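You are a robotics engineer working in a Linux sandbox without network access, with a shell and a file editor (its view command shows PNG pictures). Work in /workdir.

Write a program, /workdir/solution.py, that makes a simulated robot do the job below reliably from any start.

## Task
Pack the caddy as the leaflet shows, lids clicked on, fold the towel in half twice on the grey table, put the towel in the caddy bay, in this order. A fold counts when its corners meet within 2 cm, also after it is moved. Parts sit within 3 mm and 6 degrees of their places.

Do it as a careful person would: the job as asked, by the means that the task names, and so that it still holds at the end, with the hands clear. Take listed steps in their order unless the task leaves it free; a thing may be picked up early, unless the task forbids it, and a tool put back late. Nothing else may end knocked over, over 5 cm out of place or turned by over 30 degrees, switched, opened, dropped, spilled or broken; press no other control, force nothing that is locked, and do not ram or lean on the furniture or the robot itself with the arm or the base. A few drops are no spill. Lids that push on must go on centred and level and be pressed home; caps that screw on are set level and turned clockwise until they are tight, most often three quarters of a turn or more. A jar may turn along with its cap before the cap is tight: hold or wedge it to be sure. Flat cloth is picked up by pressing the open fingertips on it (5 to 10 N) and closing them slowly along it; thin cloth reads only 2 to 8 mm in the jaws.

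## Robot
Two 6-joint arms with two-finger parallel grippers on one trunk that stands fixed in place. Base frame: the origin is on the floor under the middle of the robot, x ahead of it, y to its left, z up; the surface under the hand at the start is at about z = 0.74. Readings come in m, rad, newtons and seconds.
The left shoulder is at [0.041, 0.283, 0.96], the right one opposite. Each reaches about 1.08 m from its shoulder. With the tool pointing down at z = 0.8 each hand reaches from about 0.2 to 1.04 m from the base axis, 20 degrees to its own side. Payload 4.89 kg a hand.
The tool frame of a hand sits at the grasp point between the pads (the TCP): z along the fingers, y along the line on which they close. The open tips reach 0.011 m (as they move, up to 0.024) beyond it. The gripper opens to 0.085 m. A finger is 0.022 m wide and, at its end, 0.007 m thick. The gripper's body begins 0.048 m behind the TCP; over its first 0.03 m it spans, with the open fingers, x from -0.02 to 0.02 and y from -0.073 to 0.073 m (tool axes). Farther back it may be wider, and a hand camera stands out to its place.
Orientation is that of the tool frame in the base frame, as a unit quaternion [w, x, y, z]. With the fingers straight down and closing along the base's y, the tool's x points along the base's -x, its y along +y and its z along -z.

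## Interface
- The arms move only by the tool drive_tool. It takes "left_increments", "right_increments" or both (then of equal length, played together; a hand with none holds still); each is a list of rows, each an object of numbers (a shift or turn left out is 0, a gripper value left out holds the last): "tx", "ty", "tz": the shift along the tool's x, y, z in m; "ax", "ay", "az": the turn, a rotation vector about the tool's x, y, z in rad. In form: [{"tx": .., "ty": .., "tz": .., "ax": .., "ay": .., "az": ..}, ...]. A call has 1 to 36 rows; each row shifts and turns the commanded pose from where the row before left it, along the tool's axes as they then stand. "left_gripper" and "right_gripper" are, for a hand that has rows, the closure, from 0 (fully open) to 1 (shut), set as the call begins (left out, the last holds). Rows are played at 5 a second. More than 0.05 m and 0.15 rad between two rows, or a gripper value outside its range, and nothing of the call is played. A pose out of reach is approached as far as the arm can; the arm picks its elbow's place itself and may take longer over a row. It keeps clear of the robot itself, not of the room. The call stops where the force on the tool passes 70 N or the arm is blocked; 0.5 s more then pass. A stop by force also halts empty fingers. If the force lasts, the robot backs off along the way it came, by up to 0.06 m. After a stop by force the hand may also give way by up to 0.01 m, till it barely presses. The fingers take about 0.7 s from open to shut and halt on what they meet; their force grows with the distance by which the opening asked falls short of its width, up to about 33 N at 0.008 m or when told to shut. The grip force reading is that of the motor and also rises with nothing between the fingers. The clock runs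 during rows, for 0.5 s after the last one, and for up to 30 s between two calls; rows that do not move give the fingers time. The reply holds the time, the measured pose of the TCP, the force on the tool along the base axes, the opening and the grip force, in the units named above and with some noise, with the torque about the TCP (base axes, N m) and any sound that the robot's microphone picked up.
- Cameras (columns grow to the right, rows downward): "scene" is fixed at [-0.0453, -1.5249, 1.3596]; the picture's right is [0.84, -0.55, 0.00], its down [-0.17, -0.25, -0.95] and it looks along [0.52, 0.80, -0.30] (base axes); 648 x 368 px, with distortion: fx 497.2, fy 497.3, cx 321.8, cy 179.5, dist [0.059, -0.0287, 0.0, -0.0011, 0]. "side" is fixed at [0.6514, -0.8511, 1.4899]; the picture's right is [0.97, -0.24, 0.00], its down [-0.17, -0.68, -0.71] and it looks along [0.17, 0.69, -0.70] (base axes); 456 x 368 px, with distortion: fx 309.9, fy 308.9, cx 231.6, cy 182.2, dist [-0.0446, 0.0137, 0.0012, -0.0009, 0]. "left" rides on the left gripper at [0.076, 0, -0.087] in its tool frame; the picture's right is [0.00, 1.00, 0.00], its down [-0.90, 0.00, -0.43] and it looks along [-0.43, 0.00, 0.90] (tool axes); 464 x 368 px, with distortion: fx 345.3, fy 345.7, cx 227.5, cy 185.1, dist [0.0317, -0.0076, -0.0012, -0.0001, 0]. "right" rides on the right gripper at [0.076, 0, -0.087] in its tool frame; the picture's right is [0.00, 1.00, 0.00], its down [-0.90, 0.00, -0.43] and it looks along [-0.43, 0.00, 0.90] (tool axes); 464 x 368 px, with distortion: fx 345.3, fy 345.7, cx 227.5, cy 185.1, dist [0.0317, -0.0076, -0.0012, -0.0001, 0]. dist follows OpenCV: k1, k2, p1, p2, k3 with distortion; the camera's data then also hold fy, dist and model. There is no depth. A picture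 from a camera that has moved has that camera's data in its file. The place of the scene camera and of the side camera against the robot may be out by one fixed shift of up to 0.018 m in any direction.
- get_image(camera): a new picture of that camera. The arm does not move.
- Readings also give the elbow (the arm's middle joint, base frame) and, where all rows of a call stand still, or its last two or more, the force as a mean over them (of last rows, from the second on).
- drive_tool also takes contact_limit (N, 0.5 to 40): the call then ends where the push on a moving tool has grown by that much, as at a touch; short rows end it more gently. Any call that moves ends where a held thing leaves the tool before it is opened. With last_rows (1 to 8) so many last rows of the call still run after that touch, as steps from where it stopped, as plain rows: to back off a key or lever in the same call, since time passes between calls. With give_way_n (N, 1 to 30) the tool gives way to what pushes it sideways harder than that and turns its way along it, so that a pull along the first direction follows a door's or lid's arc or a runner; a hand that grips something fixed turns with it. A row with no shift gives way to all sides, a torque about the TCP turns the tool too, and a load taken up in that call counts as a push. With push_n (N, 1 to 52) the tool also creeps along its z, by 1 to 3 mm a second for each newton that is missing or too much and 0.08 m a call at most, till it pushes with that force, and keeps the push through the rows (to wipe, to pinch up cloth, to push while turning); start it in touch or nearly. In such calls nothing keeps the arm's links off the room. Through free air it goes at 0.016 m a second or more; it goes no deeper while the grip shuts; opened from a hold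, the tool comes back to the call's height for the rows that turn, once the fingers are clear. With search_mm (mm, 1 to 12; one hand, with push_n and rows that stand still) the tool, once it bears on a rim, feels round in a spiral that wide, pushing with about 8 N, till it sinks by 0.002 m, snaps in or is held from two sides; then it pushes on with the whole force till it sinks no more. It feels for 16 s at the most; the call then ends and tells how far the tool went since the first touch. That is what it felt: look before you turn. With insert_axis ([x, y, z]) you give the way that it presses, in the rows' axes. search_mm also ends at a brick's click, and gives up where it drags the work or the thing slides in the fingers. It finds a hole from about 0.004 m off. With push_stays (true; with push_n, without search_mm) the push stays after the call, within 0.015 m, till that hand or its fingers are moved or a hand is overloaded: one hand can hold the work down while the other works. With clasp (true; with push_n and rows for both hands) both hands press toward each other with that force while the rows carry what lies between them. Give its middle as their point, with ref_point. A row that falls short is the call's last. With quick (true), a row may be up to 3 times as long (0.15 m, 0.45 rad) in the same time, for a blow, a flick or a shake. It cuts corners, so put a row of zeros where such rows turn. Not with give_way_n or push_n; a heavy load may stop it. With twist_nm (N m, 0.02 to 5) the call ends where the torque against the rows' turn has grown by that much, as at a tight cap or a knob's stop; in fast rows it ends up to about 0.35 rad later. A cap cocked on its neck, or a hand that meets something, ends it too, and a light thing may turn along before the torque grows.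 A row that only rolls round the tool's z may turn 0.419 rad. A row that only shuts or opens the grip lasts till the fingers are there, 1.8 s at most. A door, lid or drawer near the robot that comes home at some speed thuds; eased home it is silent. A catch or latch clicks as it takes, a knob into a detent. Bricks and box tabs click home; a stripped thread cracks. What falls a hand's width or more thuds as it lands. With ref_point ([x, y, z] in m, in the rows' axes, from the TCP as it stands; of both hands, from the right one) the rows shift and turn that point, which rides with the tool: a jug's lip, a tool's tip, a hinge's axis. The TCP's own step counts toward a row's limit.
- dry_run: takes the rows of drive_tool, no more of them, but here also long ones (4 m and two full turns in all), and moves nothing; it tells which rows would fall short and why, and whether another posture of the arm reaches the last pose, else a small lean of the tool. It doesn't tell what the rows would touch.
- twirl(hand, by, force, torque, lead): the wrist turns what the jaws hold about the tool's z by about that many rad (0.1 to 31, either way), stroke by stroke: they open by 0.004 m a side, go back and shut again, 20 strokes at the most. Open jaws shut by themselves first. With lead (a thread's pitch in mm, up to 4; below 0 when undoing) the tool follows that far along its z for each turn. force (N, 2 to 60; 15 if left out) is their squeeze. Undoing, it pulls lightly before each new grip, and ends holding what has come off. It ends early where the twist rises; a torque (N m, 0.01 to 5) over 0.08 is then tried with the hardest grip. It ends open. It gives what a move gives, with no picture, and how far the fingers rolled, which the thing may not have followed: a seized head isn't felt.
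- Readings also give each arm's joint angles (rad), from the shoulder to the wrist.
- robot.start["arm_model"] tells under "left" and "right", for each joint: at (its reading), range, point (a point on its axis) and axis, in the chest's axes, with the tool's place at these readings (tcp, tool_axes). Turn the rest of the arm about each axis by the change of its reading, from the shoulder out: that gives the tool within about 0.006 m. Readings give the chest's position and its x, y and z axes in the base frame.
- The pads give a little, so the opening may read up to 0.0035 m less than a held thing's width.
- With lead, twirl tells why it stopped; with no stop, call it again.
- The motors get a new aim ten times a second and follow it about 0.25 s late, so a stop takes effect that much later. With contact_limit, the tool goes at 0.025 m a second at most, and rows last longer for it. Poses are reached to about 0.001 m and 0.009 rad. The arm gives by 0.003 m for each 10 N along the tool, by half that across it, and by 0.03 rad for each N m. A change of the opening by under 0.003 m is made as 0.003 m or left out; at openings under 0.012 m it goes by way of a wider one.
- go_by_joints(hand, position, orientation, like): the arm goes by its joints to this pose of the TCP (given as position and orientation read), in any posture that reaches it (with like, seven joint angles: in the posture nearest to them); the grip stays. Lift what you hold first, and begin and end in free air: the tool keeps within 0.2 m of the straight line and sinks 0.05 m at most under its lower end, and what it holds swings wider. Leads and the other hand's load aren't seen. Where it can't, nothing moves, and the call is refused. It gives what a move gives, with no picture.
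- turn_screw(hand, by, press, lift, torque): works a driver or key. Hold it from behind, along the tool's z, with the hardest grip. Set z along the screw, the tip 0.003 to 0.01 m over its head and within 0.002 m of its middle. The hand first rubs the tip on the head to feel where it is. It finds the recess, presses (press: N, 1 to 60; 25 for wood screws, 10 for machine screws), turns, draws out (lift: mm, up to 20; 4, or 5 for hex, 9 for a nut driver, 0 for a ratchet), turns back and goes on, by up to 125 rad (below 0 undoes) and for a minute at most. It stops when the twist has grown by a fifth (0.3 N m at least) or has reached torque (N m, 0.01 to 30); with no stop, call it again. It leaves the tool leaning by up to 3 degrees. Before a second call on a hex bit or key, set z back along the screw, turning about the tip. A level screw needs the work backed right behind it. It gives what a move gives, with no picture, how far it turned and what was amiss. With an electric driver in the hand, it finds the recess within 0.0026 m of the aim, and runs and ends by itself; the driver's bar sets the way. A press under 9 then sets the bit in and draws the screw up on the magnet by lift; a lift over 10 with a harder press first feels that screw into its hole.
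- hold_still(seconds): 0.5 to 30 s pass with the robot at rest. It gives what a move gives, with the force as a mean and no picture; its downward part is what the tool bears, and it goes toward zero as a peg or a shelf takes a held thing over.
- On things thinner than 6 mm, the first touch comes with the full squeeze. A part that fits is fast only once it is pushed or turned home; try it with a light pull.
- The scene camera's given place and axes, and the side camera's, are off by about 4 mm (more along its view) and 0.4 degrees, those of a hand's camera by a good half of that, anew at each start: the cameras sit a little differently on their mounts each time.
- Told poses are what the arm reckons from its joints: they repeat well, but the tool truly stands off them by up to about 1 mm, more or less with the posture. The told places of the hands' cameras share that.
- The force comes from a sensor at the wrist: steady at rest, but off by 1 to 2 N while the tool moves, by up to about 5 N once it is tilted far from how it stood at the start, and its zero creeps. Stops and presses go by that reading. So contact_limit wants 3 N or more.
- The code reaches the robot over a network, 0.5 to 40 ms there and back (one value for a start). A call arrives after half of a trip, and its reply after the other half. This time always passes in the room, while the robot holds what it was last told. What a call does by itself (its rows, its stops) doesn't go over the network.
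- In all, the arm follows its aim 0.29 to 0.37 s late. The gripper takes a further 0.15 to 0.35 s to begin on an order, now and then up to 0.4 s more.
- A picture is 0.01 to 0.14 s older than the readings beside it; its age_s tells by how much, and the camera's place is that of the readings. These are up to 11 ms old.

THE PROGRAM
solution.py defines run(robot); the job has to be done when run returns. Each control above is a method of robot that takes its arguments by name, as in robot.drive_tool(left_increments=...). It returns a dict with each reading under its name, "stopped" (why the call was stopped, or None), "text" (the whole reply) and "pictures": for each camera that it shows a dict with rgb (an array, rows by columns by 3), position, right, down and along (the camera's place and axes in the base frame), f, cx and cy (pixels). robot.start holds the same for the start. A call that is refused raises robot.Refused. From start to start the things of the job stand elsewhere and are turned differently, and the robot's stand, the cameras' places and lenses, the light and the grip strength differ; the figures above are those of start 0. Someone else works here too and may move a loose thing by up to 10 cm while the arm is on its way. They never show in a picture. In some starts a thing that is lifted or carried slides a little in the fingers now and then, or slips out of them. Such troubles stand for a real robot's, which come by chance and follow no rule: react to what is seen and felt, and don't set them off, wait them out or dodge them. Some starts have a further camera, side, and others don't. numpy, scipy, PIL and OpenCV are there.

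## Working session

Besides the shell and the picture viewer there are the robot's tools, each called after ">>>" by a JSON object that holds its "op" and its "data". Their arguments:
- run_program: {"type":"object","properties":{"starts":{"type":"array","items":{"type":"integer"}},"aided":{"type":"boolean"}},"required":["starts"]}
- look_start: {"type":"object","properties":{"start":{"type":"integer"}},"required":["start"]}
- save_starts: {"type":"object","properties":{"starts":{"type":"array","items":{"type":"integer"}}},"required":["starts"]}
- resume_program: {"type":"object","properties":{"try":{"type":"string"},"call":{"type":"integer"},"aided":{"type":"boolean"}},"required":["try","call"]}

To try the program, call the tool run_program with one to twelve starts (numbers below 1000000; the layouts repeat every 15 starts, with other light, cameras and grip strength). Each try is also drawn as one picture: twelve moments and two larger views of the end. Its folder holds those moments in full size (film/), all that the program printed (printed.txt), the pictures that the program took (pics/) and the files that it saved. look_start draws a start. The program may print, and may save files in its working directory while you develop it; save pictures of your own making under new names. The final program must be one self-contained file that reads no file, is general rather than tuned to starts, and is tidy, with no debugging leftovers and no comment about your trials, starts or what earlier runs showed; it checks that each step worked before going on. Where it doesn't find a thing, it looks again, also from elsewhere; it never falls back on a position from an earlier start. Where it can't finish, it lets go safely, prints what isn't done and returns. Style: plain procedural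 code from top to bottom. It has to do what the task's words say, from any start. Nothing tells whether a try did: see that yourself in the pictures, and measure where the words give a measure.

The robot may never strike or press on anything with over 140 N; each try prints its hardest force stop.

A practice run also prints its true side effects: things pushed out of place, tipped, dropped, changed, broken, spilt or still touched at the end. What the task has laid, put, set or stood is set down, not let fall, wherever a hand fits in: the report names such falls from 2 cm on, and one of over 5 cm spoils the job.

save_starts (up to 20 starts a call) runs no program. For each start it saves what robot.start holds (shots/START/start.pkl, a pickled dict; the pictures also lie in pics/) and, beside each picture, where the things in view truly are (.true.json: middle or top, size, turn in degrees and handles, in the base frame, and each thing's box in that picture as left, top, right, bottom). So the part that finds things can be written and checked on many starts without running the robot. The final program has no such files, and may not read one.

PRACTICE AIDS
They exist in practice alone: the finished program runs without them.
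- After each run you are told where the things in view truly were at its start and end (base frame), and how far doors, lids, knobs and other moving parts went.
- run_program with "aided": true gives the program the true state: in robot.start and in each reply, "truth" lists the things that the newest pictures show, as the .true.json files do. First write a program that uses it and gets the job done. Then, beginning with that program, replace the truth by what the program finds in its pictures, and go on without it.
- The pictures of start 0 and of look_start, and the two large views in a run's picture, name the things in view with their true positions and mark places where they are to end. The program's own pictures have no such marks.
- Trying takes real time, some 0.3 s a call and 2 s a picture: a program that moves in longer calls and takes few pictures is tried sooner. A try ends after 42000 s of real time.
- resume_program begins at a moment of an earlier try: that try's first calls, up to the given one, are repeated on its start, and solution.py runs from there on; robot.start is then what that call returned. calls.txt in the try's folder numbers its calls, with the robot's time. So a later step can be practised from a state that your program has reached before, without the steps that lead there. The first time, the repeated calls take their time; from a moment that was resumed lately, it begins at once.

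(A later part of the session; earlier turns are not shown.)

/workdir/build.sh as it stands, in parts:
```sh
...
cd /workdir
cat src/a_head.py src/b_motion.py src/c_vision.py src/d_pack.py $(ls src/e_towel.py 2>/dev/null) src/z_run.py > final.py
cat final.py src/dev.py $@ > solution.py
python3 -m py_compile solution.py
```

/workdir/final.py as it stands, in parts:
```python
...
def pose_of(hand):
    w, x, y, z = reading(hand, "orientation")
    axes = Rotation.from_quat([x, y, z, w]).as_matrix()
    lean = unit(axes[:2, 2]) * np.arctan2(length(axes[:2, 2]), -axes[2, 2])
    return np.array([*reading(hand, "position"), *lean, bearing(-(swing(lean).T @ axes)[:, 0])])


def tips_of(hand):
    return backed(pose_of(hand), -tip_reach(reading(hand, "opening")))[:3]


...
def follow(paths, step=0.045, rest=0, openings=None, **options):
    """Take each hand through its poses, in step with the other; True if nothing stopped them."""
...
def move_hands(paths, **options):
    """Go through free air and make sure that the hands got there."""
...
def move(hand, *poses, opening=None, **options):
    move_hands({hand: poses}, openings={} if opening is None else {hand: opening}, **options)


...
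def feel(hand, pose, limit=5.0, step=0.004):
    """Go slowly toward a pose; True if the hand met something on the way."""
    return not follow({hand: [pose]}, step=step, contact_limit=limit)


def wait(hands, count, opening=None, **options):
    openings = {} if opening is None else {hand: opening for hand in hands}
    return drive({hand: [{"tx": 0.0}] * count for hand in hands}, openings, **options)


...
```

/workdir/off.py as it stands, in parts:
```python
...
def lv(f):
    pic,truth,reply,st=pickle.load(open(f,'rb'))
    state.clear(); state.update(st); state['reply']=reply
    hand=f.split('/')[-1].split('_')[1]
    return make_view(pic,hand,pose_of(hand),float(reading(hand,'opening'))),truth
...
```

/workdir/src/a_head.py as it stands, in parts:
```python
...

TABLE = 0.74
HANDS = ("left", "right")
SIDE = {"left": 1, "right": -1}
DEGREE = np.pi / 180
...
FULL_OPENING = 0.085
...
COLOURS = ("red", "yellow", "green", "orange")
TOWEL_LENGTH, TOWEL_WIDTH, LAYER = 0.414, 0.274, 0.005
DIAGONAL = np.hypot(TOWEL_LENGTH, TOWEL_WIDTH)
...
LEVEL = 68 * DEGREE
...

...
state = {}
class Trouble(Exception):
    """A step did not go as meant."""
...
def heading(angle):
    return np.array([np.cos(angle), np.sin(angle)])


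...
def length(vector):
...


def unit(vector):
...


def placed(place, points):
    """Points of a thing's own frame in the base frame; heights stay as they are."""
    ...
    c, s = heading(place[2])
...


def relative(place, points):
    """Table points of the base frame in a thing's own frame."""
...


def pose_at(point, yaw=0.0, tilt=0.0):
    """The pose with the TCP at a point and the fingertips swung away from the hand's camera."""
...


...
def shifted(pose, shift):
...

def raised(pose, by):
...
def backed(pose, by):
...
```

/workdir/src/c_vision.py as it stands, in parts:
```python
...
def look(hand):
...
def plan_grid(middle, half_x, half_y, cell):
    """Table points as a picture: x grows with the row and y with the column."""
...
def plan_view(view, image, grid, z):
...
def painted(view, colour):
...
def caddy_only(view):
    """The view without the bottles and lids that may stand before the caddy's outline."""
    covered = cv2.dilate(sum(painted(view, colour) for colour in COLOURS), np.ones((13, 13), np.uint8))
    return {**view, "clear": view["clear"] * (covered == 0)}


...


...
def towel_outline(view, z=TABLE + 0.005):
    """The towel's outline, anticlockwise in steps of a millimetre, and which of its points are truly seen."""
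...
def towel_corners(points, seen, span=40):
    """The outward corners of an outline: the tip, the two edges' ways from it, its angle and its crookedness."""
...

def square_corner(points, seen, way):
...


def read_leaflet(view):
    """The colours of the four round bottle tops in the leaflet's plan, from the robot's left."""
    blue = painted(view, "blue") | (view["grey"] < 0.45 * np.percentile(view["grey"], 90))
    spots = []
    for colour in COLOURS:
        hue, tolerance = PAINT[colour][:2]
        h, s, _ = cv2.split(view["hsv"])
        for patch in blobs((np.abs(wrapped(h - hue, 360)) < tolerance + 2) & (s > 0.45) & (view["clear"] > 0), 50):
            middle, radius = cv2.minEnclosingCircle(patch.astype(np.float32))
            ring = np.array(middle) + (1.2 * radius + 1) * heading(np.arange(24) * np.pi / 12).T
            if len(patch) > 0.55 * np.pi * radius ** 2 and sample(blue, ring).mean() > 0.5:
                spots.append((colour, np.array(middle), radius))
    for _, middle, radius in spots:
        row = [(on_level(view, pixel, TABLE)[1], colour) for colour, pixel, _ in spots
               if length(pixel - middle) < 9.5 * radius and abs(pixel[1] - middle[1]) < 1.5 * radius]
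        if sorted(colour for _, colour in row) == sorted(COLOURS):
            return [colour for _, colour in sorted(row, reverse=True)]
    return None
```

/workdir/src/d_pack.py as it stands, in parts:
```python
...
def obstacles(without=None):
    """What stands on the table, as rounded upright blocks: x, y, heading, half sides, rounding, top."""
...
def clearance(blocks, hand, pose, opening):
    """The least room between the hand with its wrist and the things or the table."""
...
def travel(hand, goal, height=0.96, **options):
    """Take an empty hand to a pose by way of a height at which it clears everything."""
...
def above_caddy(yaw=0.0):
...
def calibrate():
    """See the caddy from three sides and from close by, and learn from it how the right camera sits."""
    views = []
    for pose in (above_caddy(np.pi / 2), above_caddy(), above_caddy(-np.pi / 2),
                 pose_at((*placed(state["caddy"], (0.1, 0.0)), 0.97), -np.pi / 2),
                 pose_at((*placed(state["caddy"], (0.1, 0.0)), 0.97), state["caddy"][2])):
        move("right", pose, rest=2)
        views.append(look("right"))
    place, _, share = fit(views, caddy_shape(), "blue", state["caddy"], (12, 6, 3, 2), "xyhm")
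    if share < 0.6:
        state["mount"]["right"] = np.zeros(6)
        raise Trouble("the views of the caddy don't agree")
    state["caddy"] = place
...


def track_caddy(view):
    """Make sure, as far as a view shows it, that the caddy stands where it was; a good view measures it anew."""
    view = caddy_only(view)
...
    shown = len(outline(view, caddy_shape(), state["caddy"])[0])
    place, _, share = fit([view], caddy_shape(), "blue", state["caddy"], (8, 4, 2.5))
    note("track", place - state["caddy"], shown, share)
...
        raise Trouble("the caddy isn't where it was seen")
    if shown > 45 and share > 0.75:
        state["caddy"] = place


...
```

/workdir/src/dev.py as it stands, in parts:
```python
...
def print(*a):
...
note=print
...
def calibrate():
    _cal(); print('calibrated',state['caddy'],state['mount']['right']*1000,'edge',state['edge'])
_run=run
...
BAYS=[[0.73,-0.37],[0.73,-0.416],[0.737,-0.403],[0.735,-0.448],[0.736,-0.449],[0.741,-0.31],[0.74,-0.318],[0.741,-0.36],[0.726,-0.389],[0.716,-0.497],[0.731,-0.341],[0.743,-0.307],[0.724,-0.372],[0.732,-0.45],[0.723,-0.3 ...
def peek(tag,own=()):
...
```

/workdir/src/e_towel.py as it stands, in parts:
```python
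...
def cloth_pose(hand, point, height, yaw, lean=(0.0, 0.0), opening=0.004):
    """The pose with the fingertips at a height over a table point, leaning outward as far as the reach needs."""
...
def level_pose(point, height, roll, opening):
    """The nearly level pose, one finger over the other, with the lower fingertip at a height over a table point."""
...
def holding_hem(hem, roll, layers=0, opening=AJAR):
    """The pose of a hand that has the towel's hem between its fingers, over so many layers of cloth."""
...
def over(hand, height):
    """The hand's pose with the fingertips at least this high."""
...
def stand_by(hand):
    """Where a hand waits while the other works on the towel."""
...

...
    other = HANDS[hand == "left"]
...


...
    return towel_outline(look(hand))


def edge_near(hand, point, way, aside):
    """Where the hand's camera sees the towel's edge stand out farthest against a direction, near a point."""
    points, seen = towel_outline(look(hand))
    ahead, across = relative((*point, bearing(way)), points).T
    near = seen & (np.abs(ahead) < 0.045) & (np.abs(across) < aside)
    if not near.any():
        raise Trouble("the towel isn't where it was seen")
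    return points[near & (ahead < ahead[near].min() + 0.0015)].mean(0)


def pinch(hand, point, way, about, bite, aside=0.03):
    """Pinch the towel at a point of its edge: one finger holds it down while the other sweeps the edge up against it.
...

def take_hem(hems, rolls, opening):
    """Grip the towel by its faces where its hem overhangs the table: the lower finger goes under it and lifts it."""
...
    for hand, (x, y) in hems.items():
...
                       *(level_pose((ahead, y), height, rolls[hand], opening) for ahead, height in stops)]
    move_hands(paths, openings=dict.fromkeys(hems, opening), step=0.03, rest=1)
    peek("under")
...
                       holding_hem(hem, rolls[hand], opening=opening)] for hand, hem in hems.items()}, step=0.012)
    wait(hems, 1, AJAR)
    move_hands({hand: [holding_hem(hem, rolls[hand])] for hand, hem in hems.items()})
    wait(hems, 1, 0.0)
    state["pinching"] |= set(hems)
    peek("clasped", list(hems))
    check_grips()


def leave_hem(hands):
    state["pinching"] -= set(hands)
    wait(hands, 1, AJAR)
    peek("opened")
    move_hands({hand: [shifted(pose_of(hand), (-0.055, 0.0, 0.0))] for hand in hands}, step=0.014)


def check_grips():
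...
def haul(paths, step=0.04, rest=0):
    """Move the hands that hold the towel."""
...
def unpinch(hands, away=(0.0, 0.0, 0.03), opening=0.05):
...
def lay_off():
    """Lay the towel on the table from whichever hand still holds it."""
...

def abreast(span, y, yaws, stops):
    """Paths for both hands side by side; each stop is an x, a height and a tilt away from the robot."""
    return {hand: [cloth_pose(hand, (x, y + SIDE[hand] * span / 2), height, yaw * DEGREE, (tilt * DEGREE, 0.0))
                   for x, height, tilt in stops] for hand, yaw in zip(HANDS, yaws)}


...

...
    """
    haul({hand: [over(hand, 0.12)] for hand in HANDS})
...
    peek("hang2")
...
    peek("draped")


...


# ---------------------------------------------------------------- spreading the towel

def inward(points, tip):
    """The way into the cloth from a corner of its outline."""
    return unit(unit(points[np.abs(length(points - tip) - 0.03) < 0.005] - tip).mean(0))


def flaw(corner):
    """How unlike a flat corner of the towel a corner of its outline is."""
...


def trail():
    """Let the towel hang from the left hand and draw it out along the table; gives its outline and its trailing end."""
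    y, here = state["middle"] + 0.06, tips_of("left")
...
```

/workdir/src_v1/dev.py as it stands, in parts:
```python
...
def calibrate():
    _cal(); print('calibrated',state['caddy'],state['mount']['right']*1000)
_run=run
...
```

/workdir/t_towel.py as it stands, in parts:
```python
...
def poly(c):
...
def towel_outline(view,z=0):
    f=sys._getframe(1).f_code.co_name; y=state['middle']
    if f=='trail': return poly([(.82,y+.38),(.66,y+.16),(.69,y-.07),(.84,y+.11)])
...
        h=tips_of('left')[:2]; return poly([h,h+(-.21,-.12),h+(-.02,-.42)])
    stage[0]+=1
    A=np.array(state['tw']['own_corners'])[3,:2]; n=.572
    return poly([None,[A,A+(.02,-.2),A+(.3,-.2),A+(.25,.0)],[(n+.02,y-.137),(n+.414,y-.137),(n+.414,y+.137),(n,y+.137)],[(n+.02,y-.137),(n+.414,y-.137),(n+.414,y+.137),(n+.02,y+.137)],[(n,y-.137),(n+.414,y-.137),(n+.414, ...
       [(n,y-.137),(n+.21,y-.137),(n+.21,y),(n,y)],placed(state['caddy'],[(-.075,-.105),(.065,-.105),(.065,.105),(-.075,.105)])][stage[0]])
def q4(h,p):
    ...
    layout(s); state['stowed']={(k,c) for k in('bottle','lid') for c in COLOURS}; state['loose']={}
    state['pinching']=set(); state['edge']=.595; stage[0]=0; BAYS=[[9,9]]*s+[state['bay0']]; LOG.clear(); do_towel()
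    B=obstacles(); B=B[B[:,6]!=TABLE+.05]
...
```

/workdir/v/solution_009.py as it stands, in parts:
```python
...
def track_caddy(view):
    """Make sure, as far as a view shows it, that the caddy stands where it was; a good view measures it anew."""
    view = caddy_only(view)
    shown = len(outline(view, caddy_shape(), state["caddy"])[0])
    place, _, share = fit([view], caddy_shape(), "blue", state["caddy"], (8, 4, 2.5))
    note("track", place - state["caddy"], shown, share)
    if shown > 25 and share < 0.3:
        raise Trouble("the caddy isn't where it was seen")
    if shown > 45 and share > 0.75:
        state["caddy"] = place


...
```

```bash
cd /workdir && cp src/e_towel.py v/e_towel_014.py && python3 - <<'E'
def sub(path,pairs):
    s=open(path).read()
    for a,b in pairs:
        assert s.count(a)==1,(path,s.count(a),a)
        s=s.replace(a,b)
    open(path,'w').write(s)
sub('src/a_head.py',[("TABLE, TABLE_EDGE = 0.74, 0.595","TABLE = 0.74"),
("OVERHANG, HEM_DEPTH, HEM_INSET, AJAR = 0.023, 0.026, 0.017, 0.028","OVERHANG, HEM_DEPTH, HEM_INSET, AJAR = 0.019, 0.026, 0.034, 0.028\nBITE = 0.038")])
sub('src/c_vision.py',[('''    """The view without the bottles and lids that may stand before the caddy's outline."""
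    covered = cv2.dilate(sum(painted(view, colour) for colour in COLOURS), np.ones((13, 13), np.uint8))
    return {**view, "clear": view["clear"] * (covered == 0)}
''','''    """The view without the bottles and lids that may stand before the caddy's outline."""
    covered = cv2.dilate(sum(painted(view, colour) for colour in COLOURS), np.ones((13, 13), np.uint8))
    return {**view, "clear": view["clear"] * (covered == 0)}


def find_table_edge(view):
    """The x of the table's near edge, where the dark floor ends in a view from over the table."""
    grid = plan_grid(state["caddy"][:2] - (0.2, 0.0), 0.1, 0.2, 0.0005)
    grey, clear = (plan_view(view, image, grid, TABLE) for image in (view["grey"], view["clear"]))
    steps = np.log((grey[6:] + 8) / (grey[:-6] + 8)) * (clear[6:] * clear[:-6] > 0.99)
    return grid[3 + np.argmax(np.median(steps, 1)), 0, 0]
'''),
('''def read_leaflet(view):''','''def square_corner(points, seen, way):
    """Where two edges of an outline meet, toward a diagonal way; the tip itself may curl and isn't used."""
    offsets = np.abs(points - points[np.argmax(points @ way)])
    edges = [seen & (offsets[:, k] < 0.03) & (np.abs(offsets[:, 1 - k] - 0.046) < 0.02) for k in (0, 1)]
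    if not all(edge.any() for edge in edges):
        raise Trouble("a corner of the towel isn't square")
    return np.array([np.median(points[edge, k]) for k, edge in enumerate(edges)])


def read_leaflet(view):''')])
sub('src/d_pack.py',[('''        raise Trouble("the views of the caddy don't agree")
    state["caddy"] = place
''','''        raise Trouble("the views of the caddy don't agree")
    state["caddy"] = place
    state["edge"] = np.mean([find_table_edge(view) for view in (views[0], views[2])])
'''),
('''    view = caddy_only(view)
    shown =''','''    view = caddy_only(view)
    view["clear"] = view["clear"] * (cv2.GaussianBlur(view["grey"], (0, 0), 3) > 30)
    shown ='''),
("if shown > 25 and share < 0.3:","if shown > 30 and share < 0.25:")])
sub('src/dev.py',[("state['mount']['right']*1000)","state['mount']['right']*1000,'edge',state['edge'])")])

s=open('src/e_towel.py').read()
def cut(s,a,b,new):
    i=s.index(a); j=s.index(b,i) if b else len(s)
    return s[:i]+new+s[j:]
s=cut(s,'def survey(','def edge_near(','''def alone(hand, *poses, opening=FULL_OPENING):
    """Bring one empty hand through poses over the towel while the other stands by."""
    other = HANDS[hand == "left"]
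    move_hands({hand: [over(hand, 0.2), *poses], other: [over(other, 0.2)] + [stand_by(other)] * len(poses)},
               openings={hand: opening, other: FULL_OPENING}, rest=1)


def survey(hand, point, height):
    """The towel's outline, seen by one hand from over a point."""
    alone(hand, cloth_pose(hand, np.array(point), height, 0.0))
    return towel_outline(look(hand))


''')
s=cut(s,'def take_hem(','def leave_hem(','''def take_hem(hems, rolls, opening):
    """Grip the towel by its faces where its hem overhangs the table: the lower finger goes under it and lifts it."""
    edge, paths = state["edge"] - 0.005, {}
    for hand, (x, y) in hems.items():
        stops = ((x - 0.04, 0.03), (x - 0.035, -0.034), (edge, -0.034))
        paths[hand] = [over(hand, 0.12), cloth_pose(hand, (edge - 0.02, y), 0.14, rolls[hand], (LEVEL / 2, 0.0)),
                       *(level_pose((ahead, y), height, rolls[hand], opening) for ahead, height in stops)]
    move_hands(paths, openings=dict.fromkeys(hems, opening), step=0.03, rest=1)
    peek("under")
    move_hands({hand: [level_pose((edge, hem[1]), 0.0105, rolls[hand], opening),
                       holding_hem(hem, rolls[hand], opening=opening)] for hand, hem in hems.items()}, step=0.012)
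    wait(hems, 1, AJAR)
    move_hands({hand: [holding_hem(hem, rolls[hand])] for hand, hem in hems.items()})
    wait(hems, 1, 0.0)
    state["pinching"] |= set(hems)
    peek("clasped", list(hems))
    check_grips()


''')
s=cut(s,'def abreast(',None,'''def abreast(span, y, yaws, stops):
    """Paths for both hands side by side; each stop is an x, a height and a tilt away from the robot."""
    return {hand: [cloth_pose(hand, (x, y + SIDE[hand] * span / 2), height, yaw * DEGREE, (tilt * DEGREE, 0.0))
                   for x, height, tilt in stops] for hand, yaw in zip(HANDS, yaws)}


def drape(span, drop, y, yaws, hems, height):
    """Holding two corners a span apart, let the towel hang before the table, then draw it out over the edge.

    The hems are the x at which its lower end is to lie, on the left and on the right.
    """
    haul({hand: [over(hand, 0.12)] for hand in HANDS})
    edge, top = state["edge"], max(drop + 0.03, 0.34)
    haul(abreast(span, y, yaws, [(edge + 0.05, top, 0), (edge - 0.08, top, 0), (edge - 0.08, drop - 0.1, 0)]), rest=1)
    peek("hang2")
    haul({hand: abreast(span, y, yaws, [(edge + 0.1, drop / 2.5, 0), (hem + drop - 0.05, height + 0.02, 0),
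                                        (hem + drop, height, 0)])[hand] for hand, hem in zip(HANDS, hems)}, 0.035)
    peek("draped")


def press_cloth(hand, point, yaw, lean=(0.0, 0.0), height=0.04):
    """Set the shut fingertips down on the towel."""
    move(hand, *(cloth_pose(hand, point, z, yaw, lean) for z in (height + 0.02, height)), opening=0.0, rest=1)
    feel(hand, cloth_pose(hand, point, -0.001, yaw, lean), 4.0, 0.004)


# ---------------------------------------------------------------- spreading the towel

def inward(points, tip):
    """The way into the cloth from a corner of its outline."""
    return unit(unit(points[np.abs(length(points - tip) - 0.03) < 0.005] - tip).mean(0))


def flaw(corner):
    """How unlike a flat corner of the towel a corner of its outline is."""
    return abs(corner["angle"] - 88 * DEGREE) / 3 + 150 * corner["crooked"] + 10 * (corner["tip"][0] < state["edge"] + 0.008)


def trail():
    """Let the towel hang from the left hand and draw it out along the table; gives its outline and its trailing end."""
    y, here = state["middle"] + 0.06, tips_of("left")
    move("right", stand_by("right"))
    haul({"left": [over("left", 0.06), cloth_pose("left", (0.72, here[1] - 0.08), DIAGONAL + 0.01, 0.0),
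                   cloth_pose("left", (0.7, y - 0.18), DIAGONAL + 0.01, 0.0)]}, rest=3)
    haul({"left": [cloth_pose("left", (0.7, y - 0.16), DIAGONAL - 0.05, 0.0), cloth_pose("left", (0.72, y - 0.07), DIAGONAL - 0.08, 0.0),
                   cloth_pose("left", (0.8, y + 0.25), 0.11, 0.0), cloth_pose("left", (0.82, y + 0.32), 0.04, 0.0)]})
    move("right", cloth_pose("right", (0.66, y - 0.07), 0.28, 0.0), rest=1)
    points, seen = towel_outline(look("right"))
    peek("trailed")
    return points, points[np.argmax(length(points - tips_of("left")[:2]) * seen)]


def lay_triangle(points, tip):
    """With the trailing end in the right hand, drape the towel over its diagonal.

    Gives its outline then, and the corner that is a short side away from the left hand, if that lies clear.
    """
    span = DIAGONAL - 2 * BITE - 0.018
    pinch("right", tip, inward(points, tip), 30 * DEGREE, BITE)
    drape(span, 0.21, state["middle"] + span / 2 - 0.11, (-30, 30), [state["edge"] + 0.05] * 2, 0.012)
    unpinch(["right"])
    held = tips_of("left")
    haul({"left": [cloth_pose("left", held, 0.02, 0.0, (0.0, -20 * DEGREE))],
          "right": [cloth_pose("right", (0.66, held[1] - 0.24), 0.28, 0.0)]}, rest=1)
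    wait(["right"], 1, FULL_OPENING)
    points, seen = towel_outline(look("right"))
    note("triangle corners", [(corner["tip"], length(corner["tip"] - held[:2]), round(corner["angle"] / DEGREE), round(flaw(corner), 2)) for corner in towel_corners(points, seen)])
    corners = [corner for corner in towel_corners(points, seen) if flaw(corner) < 0.4
               and abs(length(corner["tip"] - held[:2]) - (TOWEL_WIDTH - 0.8 * BITE)) < 0.024]
    return points, min(corners, key=flaw)["tip"] if corners else None


def spread(points, seen):
    """Find two corners across the towel, from them the two of a short side, and lay it out by those."""
    corners = towel_corners(points, seen)
    note("heap corners", [(corner["tip"], round(corner["angle"] / DEGREE), round(flaw(corner), 2)) for corner in corners])
    tip = min(corners, key=flaw)["tip"] if corners else points[np.argmax(points[:, 1])]
    for _ in range(V["spreads"]):
        pinch("left", tip, inward(points, tip), 45 * DEGREE, BITE)
        points, tip = trail()
        note("trail length", length(tip - tips_of("left")[:2]), tip)
        if length(tip - tips_of("left")[:2]) > DIAGONAL - BITE - 0.04:
            points, tip = lay_triangle(points, tip)
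            if tip is not None:
                break
            points, tip = trail()
        unpinch(["left"])
        move("right", stand_by("right"))
    else:
        raise Trouble("can't make out a short side of the towel")
    inset, hem = BITE / np.sqrt(2), state["edge"] - OVERHANG - 0.002
    pinch("right", tip, inward(points, tip), 60 * DEGREE, BITE)
    drape(TOWEL_WIDTH - 2 * inset - 0.006, TOWEL_LENGTH - inset, state["middle"], (60, 70), (hem - 0.014, hem), 0.012)
    unpinch(HANDS)
    if V["pat1"]:
        for hand in HANDS:
            press_cloth(hand, tips_of(hand)[:2] + (0.018, SIDE[hand] * 0.012), pose_of(hand)[5], height=0.025)
            move(hand, over(hand, 0.05))


# ---------------------------------------------------------------- folding

def lies_open(points, seen):
    """Whether the towel lies spread out, with a short side toward the robot."""
    left, right = (points[np.argmax(points @ (-1, SIDE[hand]))] for hand in HANDS)
    area = cv2.contourArea(points.astype(np.float32)) / (TOWEL_LENGTH * TOWEL_WIDTH)
    note("near corners", left, right, length(left - right), "area", area)
    return area > 0.72 and abs(length(left - right) - TOWEL_WIDTH + 0.01) < 0.03


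def nudge(hand, corner, by):
    """Slide a corner of the towel away from the robot, or toward it, with a fingertip."""
    spot = np.array([max(state["edge"] + 0.02 + max(-by, 0.0), corner[0] + 0.02), corner[1] - SIDE[hand] * 0.03])
    alone(hand, cloth_pose(hand, spot, 0.06, 0.0), opening=0.0)
    press_cloth(hand, spot, 0.0, height=0.014)
    follow({hand: [shifted(pose_of(hand), (by, 0.0, 0.0))]}, step=0.006, push_n=5)


def overhanging_corners():
    """See to it that the near hem of the open towel hangs a little over the table's edge; gives its corners.

    It is seen aslant from the front, so that a hem that droops looks as long as it is.
    """
    for _ in range(4):
        outline = survey("right", (state["edge"] - 0.08, state["middle"] + 0.02), 0.22)
        corners = {hand: square_corner(*outline, (-1, SIDE[hand])) for hand in HANDS}
        note("hem corners", corners)
        peek("hem", ["right"])
        misses = {hand: state["edge"] - OVERHANG - 0.007 - corners[hand][0] for hand in HANDS}
        if max(map(abs, misses.values())) < 0.009:
            return corners
        for hand in HANDS:
            if abs(misses[hand]) > 0.006:
                nudge(hand, corners[hand], misses[hand])
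    raise Trouble("the towel's hem doesn't come to lie over the table's edge")


def first_fold():
    """Take the near corners, draw the towel out by them, and bring them back over the other two."""
    corners = overhanging_corners()
    y, edge, span = state["middle"], state["edge"], TOWEL_WIDTH - 2 * HEM_INSET
    rolls = {hand: -SIDE[hand] * np.pi / 2 for hand in HANDS}
    take_hem({hand: corners[hand] - (0.0, SIDE[hand] * HEM_INSET) for hand in HANDS}, rolls, 0.065)
    hems = np.full(2, edge - OVERHANG)
    for _ in range(3):
        drape(span, TOWEL_LENGTH - HEM_DEPTH - 0.008, y, (-90, 90), hems, 0.035)
        haul(abreast(span, y, (-90, 90), [(edge + 0.3, 0.07, 0), (edge + 0.2, 0.125, 0), (edge + 0.125, 0.125, 0),
                                          (edge + 0.06, 0.1, 15), (edge + 0.015, 0.055, 40)]), 0.03, 1)
        left, right = lower = np.array([square_corner(*towel_outline(look(hand)), (-1, SIDE[hand])) for hand in HANDS])
        note("lower corners", lower.tolist())
        peek("back")
        misses = edge - OVERHANG - lower[:, 0]
        if np.abs(misses).max() < 0.008 and abs(left[1] - right[1] - TOWEL_WIDTH) < 0.016:
            break
        hems += np.clip(misses, -0.03, 0.03)
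    else:
        raise Trouble("the towel doesn't come to lie straight")
    y = (left[1] + right[1]) / 2
    haul({hand: [holding_hem(np.array([x, y + SIDE[hand] * span / 2]), rolls[hand], 1)]
          for hand, x in zip(HANDS, lower[:, 0])}, 0.015, 1)
    peek("over")
    leave_hem(HANDS)


def rectangle(points, seen):
    """The corners of a folded towel: near right, far right, far left, near left."""
    corners = np.array([square_corner(points, seen, way) for way in ((-1, -1), (1, -1), (1, 1), (-1, 1))])
    note("rectangle", length(corners - np.roll(corners, -1, 0)), cv2.contourArea(points.astype(np.float32)), corners.tolist())
    return corners


def second_fold(corners):
    """Turn the left half of the folded towel over onto the right half, like a page."""
    near_right, far_right, far_left, near_left = corners
    leftward, away = unit(near_left - near_right), unit(far_left - near_left)
    bite, depth = V["bite2"], 0.022
    move("right", over("right", 0.3))
    take_hem({"left": near_left - HEM_INSET * leftward}, {"left": np.pi / 2}, 0.07)
    pinch("right", far_left - depth * away, -leftward, 0.0, bite, 0.006)
    goals = {"left": holding_hem(near_right + HEM_INSET * leftward, -np.pi / 2, 2),
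             "right": cloth_pose("right", far_right - depth * away + (bite - 0.006) * leftward, 0.024, pose_of("right")[5],
                                 V["tilt2"] * DEGREE * leftward)}
    paths = {}
    for hand, goal in goals.items():
        start = pose_of(hand)
        bow = np.array([-0.008 * (hand == "right"), 0.0, 0.39 * abs(goal[1] - start[1]), 0.0, 0.0, 0.0])
        paths[hand] = []
        for angle in np.linspace(0, np.pi, 13)[1:]:
            pose = start + (1 - np.cos(angle)) / 2 * (goal - start) + np.sin(angle) * bow
            pose[5] = start[5] + angle / np.pi * (goal - start)[5]
            paths[hand].append(pose)
    haul(paths, rest=1)
    peek("over")
    unpinch(["right"], (*(-0.055 * leftward), 0.02), bite + 0.01)
    move("right", over("right", 0.15))
    peek("far let go", ["right"])
    leave_hem(["left"])


def stow_towel(corners):
    """Take the folded towel by its hem and draw it over the wall into the bay, the same side up."""
    caddy, offset, tilt = state["caddy"], V["offset"], V["tilt3"] * DEGREE
    take_hem({"right": corners[0] + offset * unit(corners[3] - corners[0])}, {"right": -np.pi / 2}, 0.08)
    y, aside = tips_of("right")[1], TOWEL_WIDTH / 4 - 0.005 - offset

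    def in_bay(along, height, share):
        return cloth_pose("right", placed(caddy, (aside, along)), height, caddy[2], share * tilt * heading(caddy[2] + np.pi / 2))

    low = 0.02
    while clearance(obstacles(), "right", in_bay(-0.07, low, 1.0), 0.032) < 0.003:
        low += 0.002
    note("low", low)
    haul({"right": [cloth_pose("right", (state["edge"] + 0.025, y), 0.09, -np.pi / 2, (45 * DEGREE, 0.0)),
                    cloth_pose("right", (state["edge"] + 0.085, y), 0.21, -np.pi / 2),
                    in_bay(max(relative(caddy, (0.7, y))[1], 0.22), 0.22, 0.0)]}, 0.03, 1)
    peek("carry")
    stops = [(0.19, 0.2, 0.2), (0.1, 0.16, 0.6), (0.03, 0.12, 0.9), (-0.04, low + 0.025, 1.0), (-0.07, low, 1.0)]
    haul({"right": [in_bay(*stop) for stop in stops]}, 0.02, 1)
    peek("in bay")
    state["pinching"] = set()
    wait(["right"], 1, 0.032)
    move("right", raised(backed(pose_of("right"), 0.05), 0.005), step=0.012)
    travel("right", above_caddy(), rest=1, opening=FULL_OPENING)
    points, seen = towel_outline(look("right"), TABLE + 0.015)
    corners = rectangle(relative(caddy, points), seen)
    peek("end", ["right"])
    spot, lean = placed(caddy, corners[1] + (-0.012, 0.012)), 15 * DEGREE * heading(caddy[2])
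    move("right", cloth_pose("right", spot, 0.2, caddy[2], lean), opening=0.0)
    press_cloth("right", spot, caddy[2], lean, 0.05)
    note("pat", tips_of("right")[2] - TABLE)
    move("right", cloth_pose("right", spot, 0.06, caddy[2], lean), step=0.02)
    travel("right", pose_at((*placed(caddy, (-0.02, -0.03)), 0.95), caddy[2]), rest=1, opening=FULL_OPENING)
    peek("patted", ["right"])


V = {}


def do_towel():
    k = (int(np.argmin(length(np.array(BAYS) - state["bay0"]))) + 6) % 15
    V.update(spreads=3, pat1=k % 3 == 0, bite2=(0.03, 0.04)[k // 2 % 2], tilt2=(15, 30)[k % 3 == 1],
             offset=(0.036, 0.06)[k % 2], tilt3=(55, 35)[k // 4 % 2])
    state["middle"] = y = max(0.02, placed(state["caddy"], [(-0.096, 0.1375), (0.165, 0.1375)])[:, 1].max() + 0.24)
    note("variant", k, V, "middle", y)
    x, where = state["edge"] + 0.03, state["towel"][:, 1].mean()
    for _ in range(3):
        try:
            outline = survey("left", (x, where), 0.48)
            where = y + 0.05
            peek("survey", ["left"])
            if not lies_open(*outline):
                spread(*outline)
                continue
            first_fold()
            corners = rectangle(*survey("right", (x, y), 0.24))
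            peek("fold1", ["right"])
            second_fold(corners)
            corners = rectangle(*survey("right", (x, y - 0.07), 0.18))
            peek("fold2", ["right"])
            stow_towel(corners)
            return
        except Trouble as trouble:
            print("Trying again:", trouble)
            lay_off()
''')
open('src/e_towel.py','w').write(s)
t=open('t_towel.py').read()
t=t.replace("if f=='spread':","if f=='first_fold' or f=='<listcomp>': return poly([(.576,y-.137),(.78,y-.137),(.78,y+.137),(.576,y+.137)])\n    if f=='lay_triangle':")
t=t.replace("[(n+.02,y-.137),(n+.414,y-.137),(n+.414,y+.137),(n,y+.137)],","[(n+.02,y-.137),(n+.414,y-.137),(n+.414,y+.137),(n,y+.137)],[(n+.02,y-.137),(n+.414,y-.137),(n+.414,y+.137),(n+.02,y+.137)],[(n,y-.137),(n+.414,y-.137),(n+.414,y+.137),(n,y+.137)],")
t=t.replace("[(.63,y-.205),(.77,y-.205),(.77,y),(.63,y)]]","placed(state['caddy'],[(-.075,-.105),(.065,-.105),(.065,.105),(-.075,.105)])]").replace("state['pinching']=set();","state['pinching']=set(); state['edge']=.595;")
open('t_towel.py','w').write(t)
E
grep -n TABLE_EDGE src/[a-e]*.py src/dev.py; ./build.sh && python3 t_towel.py 2>&1 | tail -30
cat > t_c.py <<'E'
from off import *
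o=[]
for d in sorted(glob.glob('runs/01[24]_start*')):
    fs=sorted(glob.glob(d+'/*calibrate.pkl')); vs=[lv(f)[0] for f in (fs[0],fs[2])]
    lv(sorted(glob.glob(d+'/*racked*.pkl'))[0]); o.append([find_table_edge(v) for v in vs])
print(np.round(1000*np.array(o).T,1))
E
python3 t_c.py
```

```text
model check 4.343047302853703 4.33
0 0.02 202 max q4 4.46 [7] (np.float64(0.011639186431403907), 'right', (0.748, -0.462, 0.803, 0.064, 0.608, -0.105))
9 0.02 204 max q4 4.46 [7] (np.float64(0.004419439752987066), 'right', (0.745, -0.587, 0.812, -0.017, 0.96, 0.017))
11 0.076 195 max q4 4.61 [7] (np.float64(0.0044194397529858445), 'right', (0.774, -0.396, 0.812, -0.034, 0.959, 0.035))
4 0.02 196 max q4 4.46 [7] (np.float64(0.004419439752986944), 'right', (0.764, -0.539, 0.812, 0.0, 0.96, 0.0))
7 0.02 195 max q4 4.46 [7] (np.float64(0.011639186431404167), 'right', (0.744, -0.45, 0.803, 0.0, 0.611, 0.0))
2 0.02 195 max q4 4.46 [7] (np.float64(0.004419439752986608), 'right', (0.758, -0.495, 0.812, 0.067, 0.958, -0.07))
5 0.068 195 max q4 4.59 [7] (np.float64(0.004419439752986431), 'right', (0.744, -0.4, 0.812, 0.0, 0.96, 0.0))
14 0.074 195 max q4 4.61 [7] (np.float64(0.011639186431403771), 'right', (0.73, -0.399, 0.803, -0.021, 0.61, 0.035))
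[[594.8 595.9 595.8 594.7 594.9 595.1 596.2 595.4 594.2 594.6 596.  594.6 594.6 595.6 595.7 594.2 593.9 594.9 596.7 595.9 594.9 594.8 595.1 594.7]
 [594.8 595.4 595.8 595.2 594.9 595.1 596.2 595.4 594.2 595.1 596.  595.1 594.6 596.1 595.2 594.2 593.9 594.9 596.7 595.9 595.4 594.8 595.1 595.2]]
```

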